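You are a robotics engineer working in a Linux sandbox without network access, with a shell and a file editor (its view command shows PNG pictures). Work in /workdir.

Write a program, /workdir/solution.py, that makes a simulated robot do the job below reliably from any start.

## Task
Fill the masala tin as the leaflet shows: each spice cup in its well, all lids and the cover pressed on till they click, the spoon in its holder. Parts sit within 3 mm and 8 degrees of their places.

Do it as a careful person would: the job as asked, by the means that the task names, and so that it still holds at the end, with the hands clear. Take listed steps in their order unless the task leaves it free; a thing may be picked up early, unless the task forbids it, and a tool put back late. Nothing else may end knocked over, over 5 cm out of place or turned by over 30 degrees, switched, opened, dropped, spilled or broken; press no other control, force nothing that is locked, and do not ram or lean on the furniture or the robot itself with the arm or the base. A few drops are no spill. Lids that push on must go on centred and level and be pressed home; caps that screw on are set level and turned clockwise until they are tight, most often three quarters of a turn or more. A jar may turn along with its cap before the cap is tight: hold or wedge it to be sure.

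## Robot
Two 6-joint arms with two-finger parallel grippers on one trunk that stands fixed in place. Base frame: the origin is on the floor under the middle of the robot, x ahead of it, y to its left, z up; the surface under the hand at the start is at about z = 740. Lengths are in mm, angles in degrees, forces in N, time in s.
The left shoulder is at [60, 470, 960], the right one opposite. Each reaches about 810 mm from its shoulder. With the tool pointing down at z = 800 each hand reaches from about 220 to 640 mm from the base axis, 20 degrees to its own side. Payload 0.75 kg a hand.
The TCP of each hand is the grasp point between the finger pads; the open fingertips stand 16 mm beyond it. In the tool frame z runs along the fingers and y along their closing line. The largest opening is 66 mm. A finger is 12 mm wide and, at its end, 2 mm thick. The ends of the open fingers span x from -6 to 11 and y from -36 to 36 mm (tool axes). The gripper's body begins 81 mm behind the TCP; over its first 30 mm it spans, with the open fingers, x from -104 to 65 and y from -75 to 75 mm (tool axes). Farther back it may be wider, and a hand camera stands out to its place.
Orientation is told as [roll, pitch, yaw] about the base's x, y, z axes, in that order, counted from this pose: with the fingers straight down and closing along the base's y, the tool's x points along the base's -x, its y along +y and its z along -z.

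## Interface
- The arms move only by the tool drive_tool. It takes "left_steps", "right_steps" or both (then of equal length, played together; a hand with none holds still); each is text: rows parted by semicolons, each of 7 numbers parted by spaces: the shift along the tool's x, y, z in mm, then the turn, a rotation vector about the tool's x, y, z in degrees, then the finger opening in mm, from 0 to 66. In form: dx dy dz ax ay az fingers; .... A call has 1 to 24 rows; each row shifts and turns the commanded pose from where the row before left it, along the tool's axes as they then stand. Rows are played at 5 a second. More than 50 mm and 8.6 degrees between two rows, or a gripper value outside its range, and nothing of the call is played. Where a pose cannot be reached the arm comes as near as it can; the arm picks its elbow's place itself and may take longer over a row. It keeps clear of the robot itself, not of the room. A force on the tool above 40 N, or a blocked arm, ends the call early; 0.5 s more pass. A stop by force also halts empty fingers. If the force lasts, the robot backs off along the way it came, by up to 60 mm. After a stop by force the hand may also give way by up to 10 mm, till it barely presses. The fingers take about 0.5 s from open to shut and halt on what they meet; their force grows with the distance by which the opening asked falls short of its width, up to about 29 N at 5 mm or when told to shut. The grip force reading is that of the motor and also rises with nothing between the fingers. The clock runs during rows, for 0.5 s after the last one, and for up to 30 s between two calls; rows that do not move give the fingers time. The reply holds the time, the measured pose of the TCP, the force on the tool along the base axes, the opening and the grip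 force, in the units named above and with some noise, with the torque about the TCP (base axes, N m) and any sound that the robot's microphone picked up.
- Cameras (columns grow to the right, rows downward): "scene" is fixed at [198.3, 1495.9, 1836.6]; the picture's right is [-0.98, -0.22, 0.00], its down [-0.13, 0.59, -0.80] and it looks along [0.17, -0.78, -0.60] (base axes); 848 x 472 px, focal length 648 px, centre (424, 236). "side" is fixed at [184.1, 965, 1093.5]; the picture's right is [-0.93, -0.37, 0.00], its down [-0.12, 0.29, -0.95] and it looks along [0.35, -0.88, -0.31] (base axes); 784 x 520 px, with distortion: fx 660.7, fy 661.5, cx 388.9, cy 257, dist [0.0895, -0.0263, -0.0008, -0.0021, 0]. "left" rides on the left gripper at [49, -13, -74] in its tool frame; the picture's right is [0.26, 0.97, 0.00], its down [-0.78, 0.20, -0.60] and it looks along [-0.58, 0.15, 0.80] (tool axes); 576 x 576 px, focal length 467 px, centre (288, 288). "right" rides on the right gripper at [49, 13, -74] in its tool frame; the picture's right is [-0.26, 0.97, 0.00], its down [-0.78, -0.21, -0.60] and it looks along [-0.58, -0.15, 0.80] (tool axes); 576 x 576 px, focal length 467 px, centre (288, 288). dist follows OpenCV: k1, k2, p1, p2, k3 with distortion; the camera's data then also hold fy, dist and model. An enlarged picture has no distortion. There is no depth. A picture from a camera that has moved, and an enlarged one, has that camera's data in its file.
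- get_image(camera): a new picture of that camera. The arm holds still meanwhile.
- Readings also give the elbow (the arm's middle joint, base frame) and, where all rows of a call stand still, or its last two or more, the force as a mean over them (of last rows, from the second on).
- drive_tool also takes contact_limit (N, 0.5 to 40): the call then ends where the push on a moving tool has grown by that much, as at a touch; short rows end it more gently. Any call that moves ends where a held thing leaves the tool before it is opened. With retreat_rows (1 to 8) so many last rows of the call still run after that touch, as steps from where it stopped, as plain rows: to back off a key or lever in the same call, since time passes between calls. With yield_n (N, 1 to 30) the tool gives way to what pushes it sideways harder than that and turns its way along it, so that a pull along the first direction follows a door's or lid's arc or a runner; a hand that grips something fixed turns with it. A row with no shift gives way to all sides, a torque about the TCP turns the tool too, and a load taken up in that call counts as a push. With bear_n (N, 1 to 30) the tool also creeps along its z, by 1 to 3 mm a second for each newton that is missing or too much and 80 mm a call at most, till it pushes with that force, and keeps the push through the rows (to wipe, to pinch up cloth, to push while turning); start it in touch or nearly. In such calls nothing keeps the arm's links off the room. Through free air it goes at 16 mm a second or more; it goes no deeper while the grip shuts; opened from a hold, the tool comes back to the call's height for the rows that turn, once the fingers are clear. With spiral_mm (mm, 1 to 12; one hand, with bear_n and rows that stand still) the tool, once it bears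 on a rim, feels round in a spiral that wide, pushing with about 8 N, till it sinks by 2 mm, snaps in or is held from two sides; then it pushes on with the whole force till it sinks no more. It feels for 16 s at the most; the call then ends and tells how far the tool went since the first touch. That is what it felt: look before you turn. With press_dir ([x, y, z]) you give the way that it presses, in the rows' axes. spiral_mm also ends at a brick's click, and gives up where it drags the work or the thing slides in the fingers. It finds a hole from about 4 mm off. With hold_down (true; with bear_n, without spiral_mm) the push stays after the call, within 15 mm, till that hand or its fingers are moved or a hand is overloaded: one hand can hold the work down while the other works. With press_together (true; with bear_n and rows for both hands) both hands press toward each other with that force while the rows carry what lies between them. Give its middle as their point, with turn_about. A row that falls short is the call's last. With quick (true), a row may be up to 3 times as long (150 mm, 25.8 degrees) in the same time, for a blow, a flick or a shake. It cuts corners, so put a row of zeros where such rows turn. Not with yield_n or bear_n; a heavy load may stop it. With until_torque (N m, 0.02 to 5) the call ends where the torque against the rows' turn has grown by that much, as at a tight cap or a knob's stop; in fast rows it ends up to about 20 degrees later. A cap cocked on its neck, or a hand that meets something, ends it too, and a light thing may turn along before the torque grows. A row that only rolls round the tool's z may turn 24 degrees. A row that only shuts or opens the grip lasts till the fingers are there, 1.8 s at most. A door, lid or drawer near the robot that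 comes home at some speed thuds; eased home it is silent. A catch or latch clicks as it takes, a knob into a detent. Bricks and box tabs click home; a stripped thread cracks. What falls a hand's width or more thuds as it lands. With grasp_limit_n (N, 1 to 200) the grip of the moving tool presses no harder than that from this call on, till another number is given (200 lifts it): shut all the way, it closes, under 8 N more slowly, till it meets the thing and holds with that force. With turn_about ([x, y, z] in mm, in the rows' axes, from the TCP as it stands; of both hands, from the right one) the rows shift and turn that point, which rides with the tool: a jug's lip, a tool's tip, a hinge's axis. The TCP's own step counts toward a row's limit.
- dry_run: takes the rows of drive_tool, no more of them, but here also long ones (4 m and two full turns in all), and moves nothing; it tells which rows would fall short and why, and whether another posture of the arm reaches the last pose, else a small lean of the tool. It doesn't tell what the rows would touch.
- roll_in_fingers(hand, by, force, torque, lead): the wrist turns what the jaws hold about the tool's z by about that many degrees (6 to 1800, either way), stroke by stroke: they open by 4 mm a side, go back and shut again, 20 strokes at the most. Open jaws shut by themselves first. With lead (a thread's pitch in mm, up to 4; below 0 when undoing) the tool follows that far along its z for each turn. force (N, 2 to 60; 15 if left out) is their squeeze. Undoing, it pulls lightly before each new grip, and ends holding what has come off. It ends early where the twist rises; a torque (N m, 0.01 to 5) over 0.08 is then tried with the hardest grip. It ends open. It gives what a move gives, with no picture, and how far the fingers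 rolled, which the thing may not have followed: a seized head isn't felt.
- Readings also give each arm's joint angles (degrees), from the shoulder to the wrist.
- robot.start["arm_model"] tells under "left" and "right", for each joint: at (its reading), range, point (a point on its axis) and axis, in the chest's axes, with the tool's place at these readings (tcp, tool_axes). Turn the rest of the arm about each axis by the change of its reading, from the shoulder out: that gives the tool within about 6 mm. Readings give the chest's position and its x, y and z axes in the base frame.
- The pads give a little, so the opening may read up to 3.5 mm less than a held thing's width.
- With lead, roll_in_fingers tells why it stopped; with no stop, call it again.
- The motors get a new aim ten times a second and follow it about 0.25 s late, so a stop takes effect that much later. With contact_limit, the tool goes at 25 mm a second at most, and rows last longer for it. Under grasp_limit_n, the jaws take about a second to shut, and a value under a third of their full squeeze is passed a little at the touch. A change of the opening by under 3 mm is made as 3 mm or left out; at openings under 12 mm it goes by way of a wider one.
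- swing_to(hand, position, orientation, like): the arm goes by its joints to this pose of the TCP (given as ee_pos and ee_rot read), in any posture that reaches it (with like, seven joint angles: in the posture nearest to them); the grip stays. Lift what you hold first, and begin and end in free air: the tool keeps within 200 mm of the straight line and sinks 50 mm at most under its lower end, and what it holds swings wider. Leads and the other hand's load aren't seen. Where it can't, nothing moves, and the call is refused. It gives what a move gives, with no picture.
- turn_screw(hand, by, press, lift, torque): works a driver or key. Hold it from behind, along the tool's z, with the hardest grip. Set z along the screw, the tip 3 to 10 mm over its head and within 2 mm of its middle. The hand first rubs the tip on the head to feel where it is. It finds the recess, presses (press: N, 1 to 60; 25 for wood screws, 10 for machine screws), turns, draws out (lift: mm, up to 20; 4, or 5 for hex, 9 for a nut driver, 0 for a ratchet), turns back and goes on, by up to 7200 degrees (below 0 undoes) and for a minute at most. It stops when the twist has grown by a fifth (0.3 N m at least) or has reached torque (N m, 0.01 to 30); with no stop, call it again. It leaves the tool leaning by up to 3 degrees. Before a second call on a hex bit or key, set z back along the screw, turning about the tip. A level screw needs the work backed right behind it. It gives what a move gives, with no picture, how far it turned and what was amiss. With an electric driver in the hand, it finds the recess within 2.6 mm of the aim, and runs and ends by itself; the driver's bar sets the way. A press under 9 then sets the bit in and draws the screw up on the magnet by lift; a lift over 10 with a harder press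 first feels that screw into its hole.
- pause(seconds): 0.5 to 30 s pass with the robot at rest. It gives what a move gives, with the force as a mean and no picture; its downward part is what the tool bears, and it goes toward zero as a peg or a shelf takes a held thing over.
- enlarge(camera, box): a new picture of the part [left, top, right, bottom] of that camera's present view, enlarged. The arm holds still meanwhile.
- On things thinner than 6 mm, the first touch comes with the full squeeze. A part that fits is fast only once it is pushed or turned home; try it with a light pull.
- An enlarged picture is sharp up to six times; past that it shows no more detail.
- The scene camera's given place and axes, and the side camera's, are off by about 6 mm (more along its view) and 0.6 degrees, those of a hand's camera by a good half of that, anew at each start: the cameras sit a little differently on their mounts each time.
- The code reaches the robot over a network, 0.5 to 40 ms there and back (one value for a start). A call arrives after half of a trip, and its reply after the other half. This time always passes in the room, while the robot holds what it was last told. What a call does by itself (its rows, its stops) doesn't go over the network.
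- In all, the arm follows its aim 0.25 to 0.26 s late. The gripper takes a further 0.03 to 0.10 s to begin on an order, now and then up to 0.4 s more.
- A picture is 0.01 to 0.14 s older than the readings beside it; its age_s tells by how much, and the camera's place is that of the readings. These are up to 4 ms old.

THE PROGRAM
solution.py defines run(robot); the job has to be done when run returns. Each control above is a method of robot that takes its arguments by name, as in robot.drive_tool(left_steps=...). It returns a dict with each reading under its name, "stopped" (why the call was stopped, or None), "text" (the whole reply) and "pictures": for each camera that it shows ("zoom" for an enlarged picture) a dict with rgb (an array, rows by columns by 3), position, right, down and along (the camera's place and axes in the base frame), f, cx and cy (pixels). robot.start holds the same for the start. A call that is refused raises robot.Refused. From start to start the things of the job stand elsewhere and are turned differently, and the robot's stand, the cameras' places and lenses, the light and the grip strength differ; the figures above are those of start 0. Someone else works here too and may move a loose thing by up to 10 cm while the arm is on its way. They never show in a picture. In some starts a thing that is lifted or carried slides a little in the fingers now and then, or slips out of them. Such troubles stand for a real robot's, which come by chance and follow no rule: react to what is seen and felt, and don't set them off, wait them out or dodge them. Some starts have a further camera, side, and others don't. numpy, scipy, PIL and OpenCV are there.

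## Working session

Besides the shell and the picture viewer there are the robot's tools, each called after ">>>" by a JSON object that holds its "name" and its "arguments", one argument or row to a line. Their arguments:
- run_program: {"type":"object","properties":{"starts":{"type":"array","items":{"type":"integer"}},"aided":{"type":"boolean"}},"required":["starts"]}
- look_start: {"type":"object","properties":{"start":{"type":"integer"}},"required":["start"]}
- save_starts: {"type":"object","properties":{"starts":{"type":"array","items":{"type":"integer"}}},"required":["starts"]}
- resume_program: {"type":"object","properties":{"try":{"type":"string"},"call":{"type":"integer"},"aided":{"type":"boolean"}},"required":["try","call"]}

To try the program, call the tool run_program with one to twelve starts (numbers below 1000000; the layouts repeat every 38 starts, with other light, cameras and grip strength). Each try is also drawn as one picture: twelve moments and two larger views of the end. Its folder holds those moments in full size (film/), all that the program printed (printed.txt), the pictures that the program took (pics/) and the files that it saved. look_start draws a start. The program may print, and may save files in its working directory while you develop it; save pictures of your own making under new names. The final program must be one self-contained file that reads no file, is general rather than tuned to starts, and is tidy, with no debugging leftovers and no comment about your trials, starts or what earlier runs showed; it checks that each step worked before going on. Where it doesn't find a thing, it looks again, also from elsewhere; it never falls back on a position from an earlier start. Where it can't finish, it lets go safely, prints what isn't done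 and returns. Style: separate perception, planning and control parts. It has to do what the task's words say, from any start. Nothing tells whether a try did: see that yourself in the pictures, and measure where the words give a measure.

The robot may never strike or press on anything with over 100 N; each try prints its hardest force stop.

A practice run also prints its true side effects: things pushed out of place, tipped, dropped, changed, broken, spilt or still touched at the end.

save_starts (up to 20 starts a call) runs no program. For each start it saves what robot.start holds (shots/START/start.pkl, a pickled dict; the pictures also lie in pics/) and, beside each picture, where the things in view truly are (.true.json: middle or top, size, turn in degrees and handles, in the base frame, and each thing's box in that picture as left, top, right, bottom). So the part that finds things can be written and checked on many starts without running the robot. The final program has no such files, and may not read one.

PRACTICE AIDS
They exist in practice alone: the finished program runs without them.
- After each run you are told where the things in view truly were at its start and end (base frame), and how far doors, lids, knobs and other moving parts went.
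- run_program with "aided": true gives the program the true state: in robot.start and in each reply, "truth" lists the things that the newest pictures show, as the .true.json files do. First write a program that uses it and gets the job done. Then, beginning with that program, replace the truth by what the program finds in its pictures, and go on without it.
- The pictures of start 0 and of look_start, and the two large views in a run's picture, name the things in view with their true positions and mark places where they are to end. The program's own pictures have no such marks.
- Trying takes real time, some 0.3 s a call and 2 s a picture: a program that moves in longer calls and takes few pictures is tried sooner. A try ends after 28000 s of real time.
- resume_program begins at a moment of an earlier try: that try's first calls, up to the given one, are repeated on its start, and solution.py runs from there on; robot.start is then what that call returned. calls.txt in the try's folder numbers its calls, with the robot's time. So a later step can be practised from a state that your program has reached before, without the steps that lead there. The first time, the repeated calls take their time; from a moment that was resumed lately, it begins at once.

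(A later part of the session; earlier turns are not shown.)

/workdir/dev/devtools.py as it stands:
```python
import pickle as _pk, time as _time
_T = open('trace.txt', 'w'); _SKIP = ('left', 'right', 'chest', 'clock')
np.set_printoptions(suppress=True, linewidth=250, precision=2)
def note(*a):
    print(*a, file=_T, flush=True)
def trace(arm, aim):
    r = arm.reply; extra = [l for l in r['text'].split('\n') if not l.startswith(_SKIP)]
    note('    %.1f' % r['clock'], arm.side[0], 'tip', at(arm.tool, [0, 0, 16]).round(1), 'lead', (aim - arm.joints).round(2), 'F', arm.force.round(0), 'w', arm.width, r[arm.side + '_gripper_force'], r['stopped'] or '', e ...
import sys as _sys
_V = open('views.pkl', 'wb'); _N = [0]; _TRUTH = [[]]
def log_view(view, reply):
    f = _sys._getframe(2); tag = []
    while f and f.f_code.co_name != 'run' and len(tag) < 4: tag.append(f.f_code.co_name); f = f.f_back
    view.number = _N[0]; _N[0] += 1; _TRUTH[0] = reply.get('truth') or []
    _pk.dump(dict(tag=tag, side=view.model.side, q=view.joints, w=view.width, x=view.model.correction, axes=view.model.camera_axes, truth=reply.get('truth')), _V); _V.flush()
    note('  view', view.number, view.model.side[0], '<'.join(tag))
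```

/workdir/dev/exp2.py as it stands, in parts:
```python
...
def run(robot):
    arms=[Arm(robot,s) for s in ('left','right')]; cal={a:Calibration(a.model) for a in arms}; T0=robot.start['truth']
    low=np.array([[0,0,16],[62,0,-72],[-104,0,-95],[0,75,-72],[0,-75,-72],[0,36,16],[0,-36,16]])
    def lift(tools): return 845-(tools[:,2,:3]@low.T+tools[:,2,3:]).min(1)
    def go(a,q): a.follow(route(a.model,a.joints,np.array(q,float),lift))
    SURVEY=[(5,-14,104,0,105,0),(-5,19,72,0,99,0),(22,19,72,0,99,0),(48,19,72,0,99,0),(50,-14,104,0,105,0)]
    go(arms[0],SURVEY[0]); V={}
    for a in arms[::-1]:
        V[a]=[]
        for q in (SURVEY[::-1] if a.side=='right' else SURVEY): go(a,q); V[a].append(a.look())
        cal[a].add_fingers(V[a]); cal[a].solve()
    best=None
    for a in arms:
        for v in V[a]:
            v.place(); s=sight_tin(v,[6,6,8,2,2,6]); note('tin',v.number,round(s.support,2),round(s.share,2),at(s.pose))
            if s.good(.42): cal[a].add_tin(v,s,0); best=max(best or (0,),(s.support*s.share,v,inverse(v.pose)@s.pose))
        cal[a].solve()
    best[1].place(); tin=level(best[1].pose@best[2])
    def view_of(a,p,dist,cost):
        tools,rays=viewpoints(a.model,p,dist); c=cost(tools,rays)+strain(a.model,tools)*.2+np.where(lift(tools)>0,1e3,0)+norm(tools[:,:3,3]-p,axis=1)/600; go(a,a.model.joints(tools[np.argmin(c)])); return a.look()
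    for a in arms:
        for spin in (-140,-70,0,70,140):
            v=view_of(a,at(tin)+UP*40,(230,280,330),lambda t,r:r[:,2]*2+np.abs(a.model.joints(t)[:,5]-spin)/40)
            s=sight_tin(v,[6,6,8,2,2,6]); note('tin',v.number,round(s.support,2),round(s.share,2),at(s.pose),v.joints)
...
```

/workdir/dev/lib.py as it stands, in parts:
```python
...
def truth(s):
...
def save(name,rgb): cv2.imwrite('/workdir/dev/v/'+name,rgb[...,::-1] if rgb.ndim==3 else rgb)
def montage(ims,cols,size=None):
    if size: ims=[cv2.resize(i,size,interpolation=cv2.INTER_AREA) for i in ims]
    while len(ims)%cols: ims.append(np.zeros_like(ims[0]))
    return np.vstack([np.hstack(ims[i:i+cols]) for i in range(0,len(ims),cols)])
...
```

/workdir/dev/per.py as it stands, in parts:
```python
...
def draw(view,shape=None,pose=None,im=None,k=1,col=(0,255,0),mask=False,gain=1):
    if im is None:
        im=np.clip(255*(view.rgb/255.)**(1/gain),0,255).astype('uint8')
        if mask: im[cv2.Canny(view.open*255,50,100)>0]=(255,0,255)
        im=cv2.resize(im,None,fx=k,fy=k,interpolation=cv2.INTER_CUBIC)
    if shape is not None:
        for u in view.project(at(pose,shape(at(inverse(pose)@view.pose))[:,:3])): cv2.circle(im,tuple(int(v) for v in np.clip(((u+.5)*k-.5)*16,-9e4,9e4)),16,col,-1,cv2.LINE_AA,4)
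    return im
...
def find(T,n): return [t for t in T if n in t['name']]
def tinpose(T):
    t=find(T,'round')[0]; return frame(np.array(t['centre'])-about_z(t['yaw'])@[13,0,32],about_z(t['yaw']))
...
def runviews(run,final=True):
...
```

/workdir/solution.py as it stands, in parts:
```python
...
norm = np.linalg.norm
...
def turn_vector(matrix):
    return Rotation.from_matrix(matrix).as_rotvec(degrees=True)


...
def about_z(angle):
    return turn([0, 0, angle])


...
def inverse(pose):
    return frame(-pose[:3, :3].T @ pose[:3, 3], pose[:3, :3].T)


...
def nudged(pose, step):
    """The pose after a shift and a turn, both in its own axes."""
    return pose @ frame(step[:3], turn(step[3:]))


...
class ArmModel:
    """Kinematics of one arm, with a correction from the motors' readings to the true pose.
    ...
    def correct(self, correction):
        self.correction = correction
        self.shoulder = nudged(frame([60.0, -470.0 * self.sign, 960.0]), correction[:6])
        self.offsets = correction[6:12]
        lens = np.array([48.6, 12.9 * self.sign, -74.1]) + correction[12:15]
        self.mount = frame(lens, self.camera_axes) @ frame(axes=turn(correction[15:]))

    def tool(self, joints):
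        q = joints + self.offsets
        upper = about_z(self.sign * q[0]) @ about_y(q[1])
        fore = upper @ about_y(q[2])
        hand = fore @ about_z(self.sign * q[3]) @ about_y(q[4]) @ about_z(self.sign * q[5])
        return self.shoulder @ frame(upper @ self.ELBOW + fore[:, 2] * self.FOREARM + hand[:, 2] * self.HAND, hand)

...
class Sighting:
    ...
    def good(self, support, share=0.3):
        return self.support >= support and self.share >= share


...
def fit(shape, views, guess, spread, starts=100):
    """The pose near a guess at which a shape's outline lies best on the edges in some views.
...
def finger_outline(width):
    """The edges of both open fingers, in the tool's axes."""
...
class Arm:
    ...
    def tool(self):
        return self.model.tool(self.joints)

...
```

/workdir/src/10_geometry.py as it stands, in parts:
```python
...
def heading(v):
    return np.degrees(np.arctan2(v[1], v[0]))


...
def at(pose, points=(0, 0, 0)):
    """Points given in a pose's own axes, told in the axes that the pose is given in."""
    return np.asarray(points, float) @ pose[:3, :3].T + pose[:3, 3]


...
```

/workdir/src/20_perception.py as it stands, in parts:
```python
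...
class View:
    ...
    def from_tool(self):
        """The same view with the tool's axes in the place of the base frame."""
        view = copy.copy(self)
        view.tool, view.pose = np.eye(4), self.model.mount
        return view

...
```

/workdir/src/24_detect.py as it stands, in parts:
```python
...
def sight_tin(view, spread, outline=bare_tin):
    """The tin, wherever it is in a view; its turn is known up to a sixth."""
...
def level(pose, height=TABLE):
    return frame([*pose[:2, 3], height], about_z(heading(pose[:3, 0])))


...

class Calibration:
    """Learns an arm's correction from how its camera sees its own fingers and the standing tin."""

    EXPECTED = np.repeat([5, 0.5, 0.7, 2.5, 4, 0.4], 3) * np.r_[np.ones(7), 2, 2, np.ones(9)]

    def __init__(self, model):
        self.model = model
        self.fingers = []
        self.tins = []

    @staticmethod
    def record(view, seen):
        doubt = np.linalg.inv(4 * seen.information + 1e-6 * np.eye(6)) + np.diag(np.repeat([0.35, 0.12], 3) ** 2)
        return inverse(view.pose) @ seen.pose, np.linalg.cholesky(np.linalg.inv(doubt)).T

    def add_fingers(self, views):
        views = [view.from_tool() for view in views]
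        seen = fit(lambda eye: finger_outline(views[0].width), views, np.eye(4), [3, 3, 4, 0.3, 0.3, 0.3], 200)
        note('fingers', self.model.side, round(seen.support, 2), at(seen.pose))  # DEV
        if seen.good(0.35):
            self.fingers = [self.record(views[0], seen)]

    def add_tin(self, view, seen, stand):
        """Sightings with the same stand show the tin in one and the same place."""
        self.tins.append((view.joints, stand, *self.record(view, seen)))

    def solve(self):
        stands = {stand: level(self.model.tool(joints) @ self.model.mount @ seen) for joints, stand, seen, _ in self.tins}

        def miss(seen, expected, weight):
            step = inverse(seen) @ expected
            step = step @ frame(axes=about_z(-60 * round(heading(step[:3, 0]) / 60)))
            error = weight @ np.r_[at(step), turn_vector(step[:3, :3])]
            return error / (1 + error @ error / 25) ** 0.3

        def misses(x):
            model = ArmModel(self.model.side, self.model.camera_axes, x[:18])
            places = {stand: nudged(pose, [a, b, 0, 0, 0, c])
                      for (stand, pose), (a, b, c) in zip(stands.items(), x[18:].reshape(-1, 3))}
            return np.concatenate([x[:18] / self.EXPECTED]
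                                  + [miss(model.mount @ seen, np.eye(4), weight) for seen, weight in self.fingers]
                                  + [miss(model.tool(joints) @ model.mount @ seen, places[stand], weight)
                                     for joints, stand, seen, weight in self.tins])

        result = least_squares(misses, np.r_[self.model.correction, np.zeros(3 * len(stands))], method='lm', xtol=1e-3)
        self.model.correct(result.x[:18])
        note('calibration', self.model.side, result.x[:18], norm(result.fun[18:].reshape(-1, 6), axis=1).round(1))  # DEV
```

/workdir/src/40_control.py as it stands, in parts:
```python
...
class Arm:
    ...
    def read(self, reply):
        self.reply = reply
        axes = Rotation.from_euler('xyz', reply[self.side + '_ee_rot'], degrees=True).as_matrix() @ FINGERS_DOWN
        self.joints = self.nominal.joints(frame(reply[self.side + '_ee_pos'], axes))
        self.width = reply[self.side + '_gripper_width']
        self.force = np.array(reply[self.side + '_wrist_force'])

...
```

```bash
cd /workdir/src && python3 - <<'EOF'
s=open('24_detect.py').read()
s=s.replace("""        views = [view.from_tool() for view in views]
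""","""        views = [view.from_tool() for view in views]
        for view in views:
            view.open = np.pad(np.ones_like(view.open)[2:-2, 2:-2], 2)
""")
open('24_detect.py','w').write(s)
EOF
cd ../dev && cat > t.py <<'EOF'
from per import *
V=runviews('011_start1')
for ids,fi in (((8,9,10,11,12,13,14),range(5,10)),((0,1,23,24,25,26,27),range(5))):
    m=V[ids[0]].model; c=Calibration(m); t=time.time(); c.add_fingers([V[i] for i in fi]); print(time.time()-t); S=[]
    for i in ids:
        v=V[i]; t=time.time(); s=sight_tin(v,[6,6,8,2,2,6]); c.add_tin(v,s,0); print(i,at(s.pose),s.pose[:2,2]*57.3,'%.2f'%heading(s.pose[:3,0]),np.sqrt(np.diag(np.linalg.inv(4*s.information))),'%.2fs'%(time.time()-t))
    t=time.time(); c.solve(); print(time.time()-t)
save('z.png',montage([draw(V[i],mask=True) for i in (0,1,2,3,4,5,6,7,8,9,10,12,15,16,17,18,22,28,29,31)],5,(370,370)))
EOF
python3 t.py; awk 'NR%6==0' ../runs/011_start1/calls.txt | tr '\n' ';'; ls -l --time-style=full-iso ../runs/011_start1/ ../runs/011_start1/pics | awk '{print $7,$9}' | awk 'NR%8==2' | tr '\n' ';'
```

```text
fingers left 0.55 [-0.23  0.05  0.26]
0.1441049575805664
8 [503.95 -44.58 739.52] [-0.3   0.46] 22.12 [0.15 0.36 0.37 0.12 0.12 0.14] 0.26s
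9 [505.31 -46.26 737.1 ] [0.52 0.39] 21.97 [0.36 0.9  0.78 0.13 0.14 0.21] 0.23s
10 [503.83 -43.99 739.87] [-0.28  0.1 ] 22.09 [0.08 0.08 0.18 0.19 0.19 0.06] 0.28s
11 [503.65 -43.85 740.13] [-0.05  0.02] 21.92 [0.08 0.08 0.15 0.12 0.1  0.06] 0.21s
12 [503.53 -43.91 739.87] [-0.  0.] 21.97 [0.06 0.1  0.14 0.09 0.11 0.06] 0.22s
13 [503.66 -43.85 740.21] [0.   0.05] 22.05 [0.07 0.08 0.15 0.17 0.14 0.06] 0.28s
14 [503.33 -43.93 740.07] [ 0.22 -0.33] 22.01 [0.07 0.07 0.13 0.21 0.22 0.06] 0.28s
calibration left [-0.    0.    2.24  0.4   0.33  0.    0.   -0.14 -0.25 -2.6   1.1  -0.21 -1.96 -0.59  1.83 -0.62 -0.17 -0.08] [0.8 2.9 3.9 1.3 0.9 0.8 0.7 2. ]
0.09315609931945801
fingers right 0.59 [ 0.77 -0.28 -1.83]
0.1284942626953125
0 [487.36 -45.99 738.16] [-0.22 -0.17] 21.64 [0.61 0.24 0.61 0.13 0.12 0.17] 0.23s
1 [486.73 -47.14 739.71] [-0.37 -0.3 ] 21.70 [0.25 0.11 0.32 0.13 0.13 0.11] 0.22s
23 [486.17 -47.4  739.8 ] [-0.19 -0.25] 21.63 [0.06 0.07 0.11 0.24 0.19 0.06] 0.27s
24 [485.92 -47.84 740.39] [0.22 0.17] 21.62 [0.08 0.06 0.13 0.15 0.16 0.06] 0.29s
25 [486.09 -47.72 739.9 ] [0.22 0.14] 21.62 [0.06 0.08 0.12 0.12 0.12 0.06] 0.22s
26 [485.98 -47.23 740.29] [0.04 0.11] 21.72 [0.07 0.07 0.11 0.21 0.23 0.06] 0.23s
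27 [486.04 -47.59 740.03] [-0.05  0.2 ] 21.61 [0.07 0.06 0.11 0.25 0.21 0.06] 0.24s
calibration right [ 0.   -0.    3.77 -0.26  0.62  0.    0.   -0.01 -0.69  0.99  3.34 -1.83 -4.38  1.75  4.56 -0.02 -0.09 -0.05] [1.3 2.5 2.6 2.1 1.5 1.8 1.3 0.8]
0.08939599990844727
6 8.9 s drive_tool;12 14.3 s drive_tool;18 20.4 s drive_tool;24 33.0 s drive_tool;30 45.3 s drive_tool;36 53.5 s drive_tool;42 61.1 s drive_tool;48 69.3 s drive_tool;54 83.8 s drive_tool;60 93.8 s drive_tool;66 102.2 s drive_tool;72 112.6 s drive_tool; ;00:58:32.272151787 views.pkl;00:00:00.000000000 000_scene.json;00:00:00.000000000 008_right.json;00:00:00.000000000 017_left.json;00:00:00.000000000 027_left.json;00:00:00.000000000 037_left.json;00:00:00.000000000 047_left.json;00:00:00.000000000 057_left.json;00:00:00.000000000 069_right.json;00:00:00.000000000 079_right.json;
```

View /workdir/dev/v/z.png

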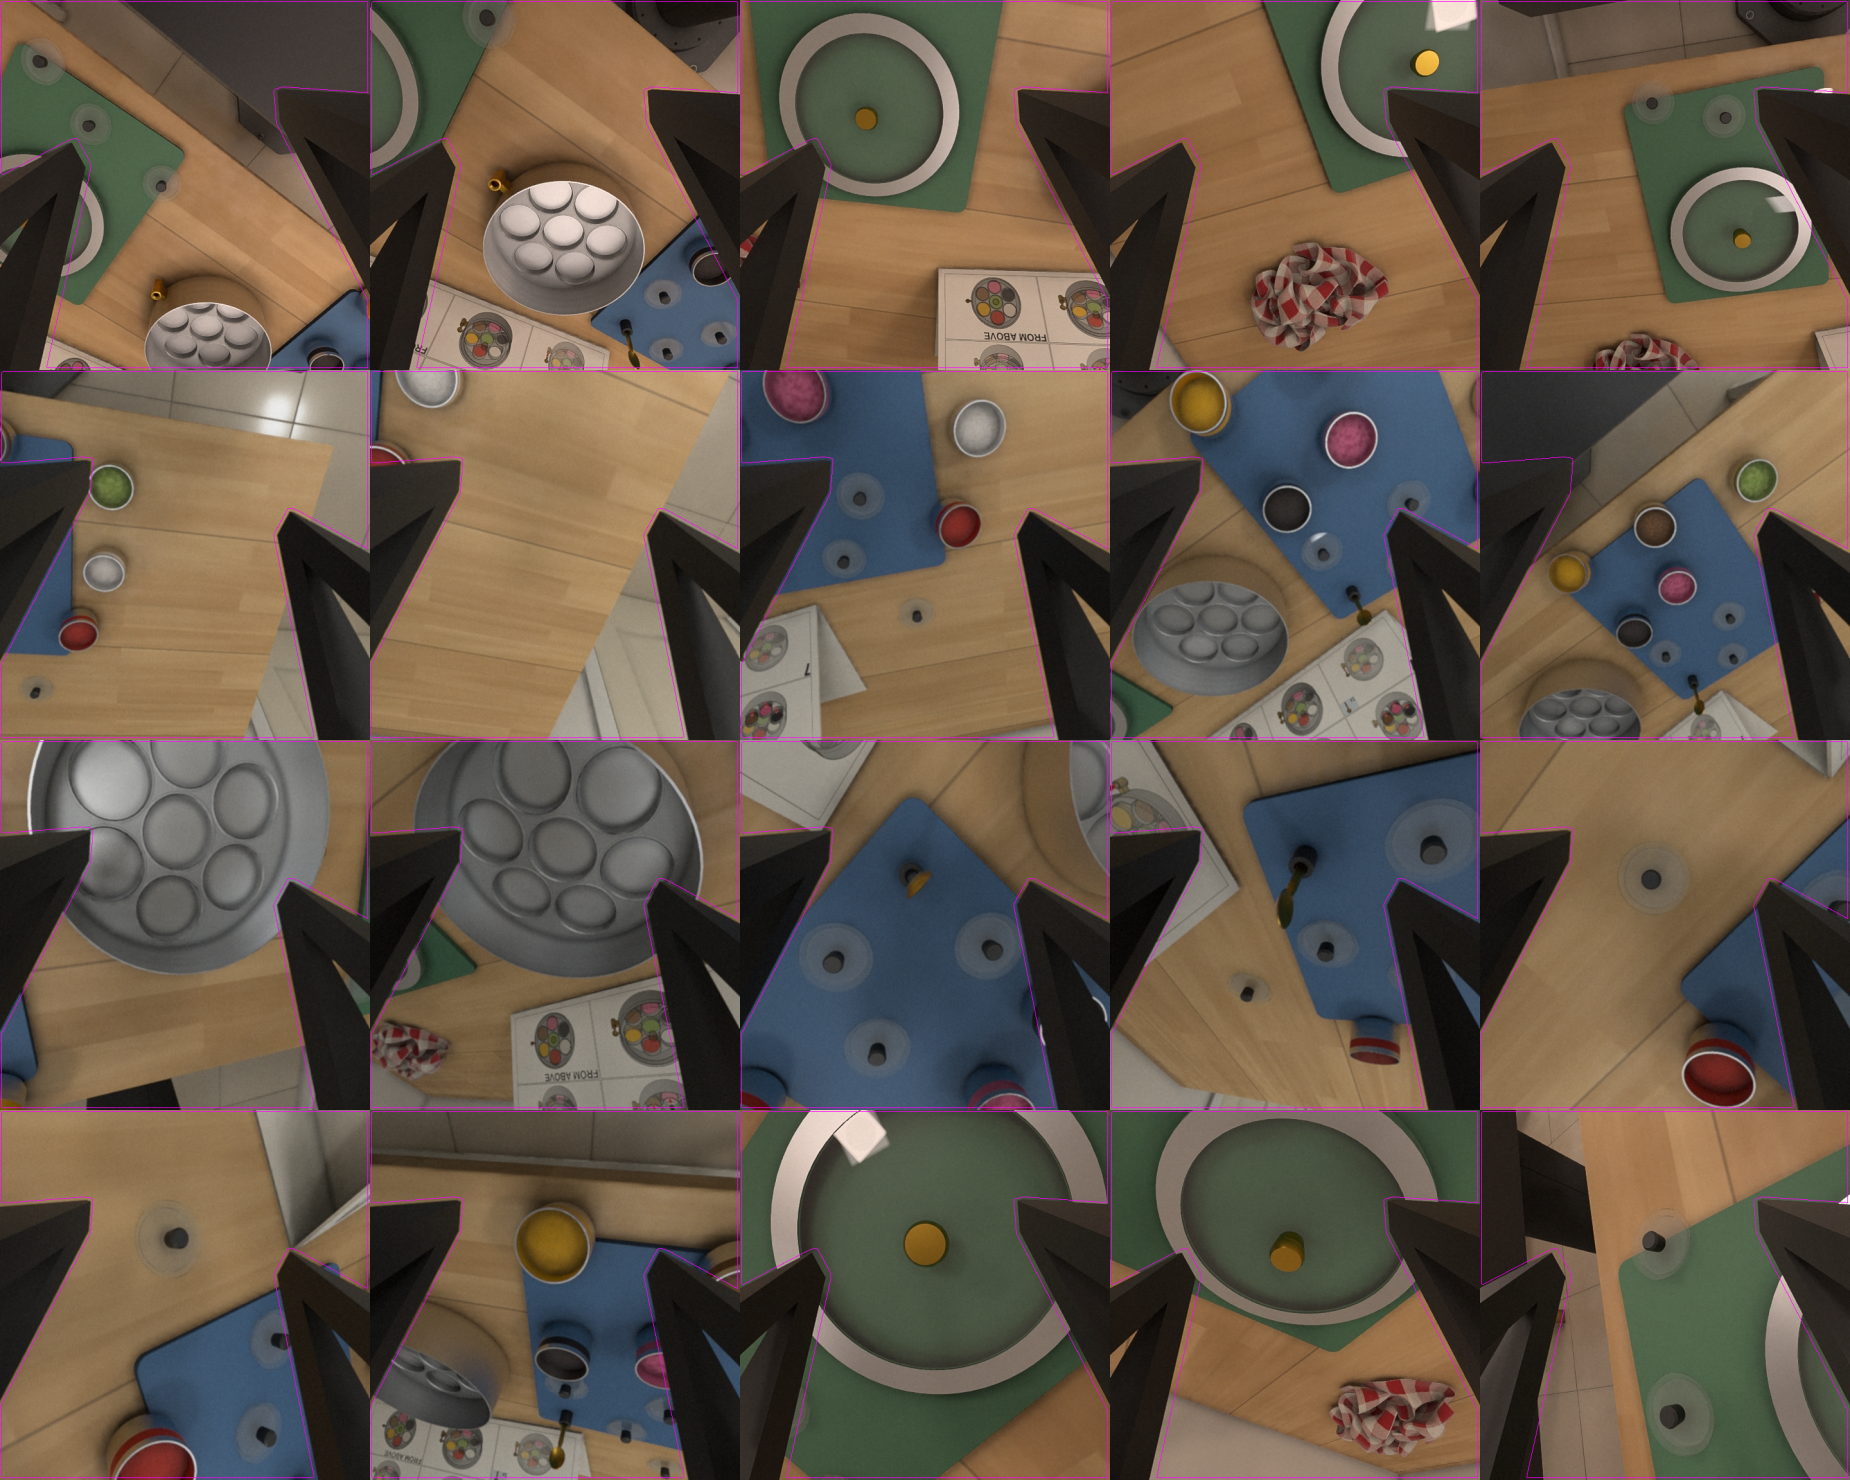

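```bash
cd /workdir/src && python3 - <<'EOF'
s=open('24_detect.py').read()
s=s[:s.index('class Calibration')]+'''class Calibration:
    """Learns the arms' corrections from how their cameras see their own fingers and the standing tin."""

    EXPECTED = np.array([6, 6, 5, 0.4, 0.4, 0.5, 0.7, 1.2, 1.2, 2.5, 2.5, 2.5, 4, 4, 4, 0.4, 0.4, 0.4])

    def __init__(self, models):
        self.models = models
        self.records = []

    def add(self, view, seen, stand):
        """Sightings with the same stand show the tin in one and the same place; None stands for the fingers."""
        relative = inverse(view.pose) @ seen.pose
        least = np.repeat([0.35 * max(1, norm(at(relative)) / 280) ** 3, 0.12], 3)
        doubt = np.linalg.inv(4 * seen.information + 1e-6 * np.eye(6)) + np.diag(least ** 2)
        self.records.append((self.models.index(view.model), view.joints, stand, relative,
                             np.linalg.cholesky(np.linalg.inv(doubt)).T))

    def add_fingers(self, views):
        views = [view.from_tool() for view in views]
        for view in views:
            view.open = np.pad(np.ones_like(view.open)[2:-2, 2:-2], 2)
        seen = fit(lambda eye: finger_outline(views[0].width), views, np.eye(4), [3, 3, 4, 0.3, 0.3, 0.3], 200)
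        note('fingers', views[0].model.side, round(seen.support, 2), at(seen.pose))  # DEV
        if seen.good(0.35):
            self.add(views[0], seen, None)

    def solve(self):
        stands = {stand: level(self.models[i].tool(joints) @ self.models[i].mount @ relative)
                  for i, joints, stand, relative, _ in self.records if stand is not None}
        size = 18 * len(self.models)

        def misses(x):
            corrections = x[:size].reshape(-1, 18)
            models = [ArmModel(model.side, model.camera_axes, c) for model, c in zip(self.models, corrections)]
            places = {stand: nudged(pose, [a, b, 0, 0, 0, c])
                      for (stand, pose), (a, b, c) in zip(stands.items(), x[size:].reshape(-1, 3))}
            errors = list(corrections / self.EXPECTED)
            for i, joints, stand, relative, weight in self.records:
                expected = np.eye(4) if stand is None else inverse(models[i].tool(joints)) @ places[stand]
                step = inverse(models[i].mount @ relative) @ expected
                axes = step[:3, :3] @ about_z(-60 * round(heading(step[:3, 0]) / 60))
                error = weight @ np.r_[at(step), turn_vector(axes)]
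                errors.append(error / (1 + error @ error / 25) ** 0.3)
            return np.concatenate(errors)

        start = np.concatenate([model.correction for model in self.models] + [np.zeros(3 * len(stands))])
        result = least_squares(misses, start, xtol=1e-3, max_nfev=15)
        for model, correction in zip(self.models, result.x[:size].reshape(-1, 18)):
            model.correct(correction)
        note('calibration', result.x[:size].round(1), norm(result.fun[size:].reshape(-1, 6), axis=1).round(1))  # DEV


'''
open('24_detect.py','w').write(s)
s=open('../dev/exp2.py').read()
s=s.replace("cal={a:Calibration(a.model) for a in arms}","c=Calibration([a.model for a in arms]); cal={a:c for a in arms}").replace('add_tin','add').replace('good(.42)','good(.47)')
s=s.replace("[(5,-14,104,0,105,0),(-5,19,72,0,99,0),(22,19,72,0,99,0),(48,19,72,0,99,0),(50,-14,104,0,105,0)]","[(17,-14,104,0,105,0),(10,15,72,0,99,0),(32,15,72,0,99,0),(55,15,72,0,99,0),(55,-14,104,0,105,0)]")
open('../dev/exp2.py','w').write(s)
EOF
cd .. && cat src/[1-4]*.py dev/devtools.py dev/exp2.py > solution.py; cd dev; cat > t.py <<'EOF'
from per import *
for s in range(38):
    T=truth(s); tin=tinpose(T); D=lambda t:int(np.hypot(t['centre'][0]-60,abs(t['centre'][1])-470)); cups=[t for t in T if t['name'].endswith('cup')]; lids=find(T,'clear')
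    fc=max(cups,key=D); fl=max(lids,key=D)
    print(s,at(tin)[:2].astype(int),int(heading(tin[:3,0])),'c',D(fc),fc['tilt'],'l',D(fl),fl['tilt'],'s',[D(t) for t in find(T,'spoon')],sum(t['tilt']>3 for t in T),end=' | ' if s%2==0 else '\n')
EOF
python3 t.py
```

```text
0 [510  49] 3 c 442 0 l 693 0 s [573] 2 | 1 [499 -50] -99 c 507 13 l 657 0 s [622] 2
2 [490  33] -79 c 426 0 l 683 0 s [573] 1 | 3 [514 100] -174 c 400 0 l 698 0 s [554] 2
4 [571  56] -88 c 603 0 l 606 0 s [649] 1 | 5 [476 -32] 28 c 480 0 l 708 0 s [596] 4
6 [447  12] -84 c 432 0 l 638 0 s [573] 2 | 7 [428  67] -178 c 530 0 l 668 0 s [573] 1
8 [ 559 -104] -179 c 581 0 l 625 0 s [664] 0 | 9 [492 -12] 172 c 521 0 l 678 0 s [573] 2
10 [517  13] 104 c 484 0 l 647 0 s [573] 1 | 11 [432 -98] -17 c 507 0 l 653 0 s [622] 1
12 [471 -72] -91 c 490 0 l 689 0 s [622] 3 | 13 [470  11] -89 c 525 0 l 650 0 s [573] 2
14 [495  46] -83 c 524 0 l 687 0 s [573] 3 | 15 [509 -15] 6 c 525 0 l 680 0 s [573] 1
16 [529  12] -101 c 439 0 l 692 0 s [573] 3 | 17 [458 -71] -106 c 504 0 l 611 0 s [622] 1
18 [484 -11] -85 c 456 0 l 679 0 s [596] 1 | 19 [475  26] -161 c 426 0 l 646 0 s [573] 1
20 [502  -4] -7 c 577 0 l 607 0 s [640] 2 | 21 [ 508 -119] 5 c 534 0 l 661 0 s [622] 3
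22 [433   3] 93 c 453 0 l 689 0 s [573] 2 | 23 [479  -4] -169 c 480 0 l 632 0 s [561] 1
24 [ 513 -148] -175 c 526 0 l 667 12 s [650] 3 | 25 [589 -59] 89 c 573 13 l 674 20 s [685] 3
26 [467 -10] 11 c 481 0 l 590 0 s [596] 1 | 27 [469  50] -93 c 536 0 l 676 0 s [571] 0
28 [582  74] -95 c 652 0 l 675 13 s [649] 4 | 29 [465 -35] -4 c 465 0 l 660 0 s [596] 3
30 [531   9] -97 c 434 14 l 616 0 s [573] 2 | 31 [524  31] -82 c 501 14 l 694 0 s [573] 2
32 [472 -78] -97 c 537 0 l 652 0 s [622] 0 | 33 [503  23] -85 c 527 0 l 543 0 s [573] 2
34 [527   8] -170 c 453 19 l 619 0 s [573] 1 | 35 [497  15] -97 c 439 0 l 689 0 s [573] 4
36 [483  22] -89 c 537 11 l 667 0 s [573] 4 | 37 [457   5] -172 c 468 0 l 631 0 s [573] 3
```

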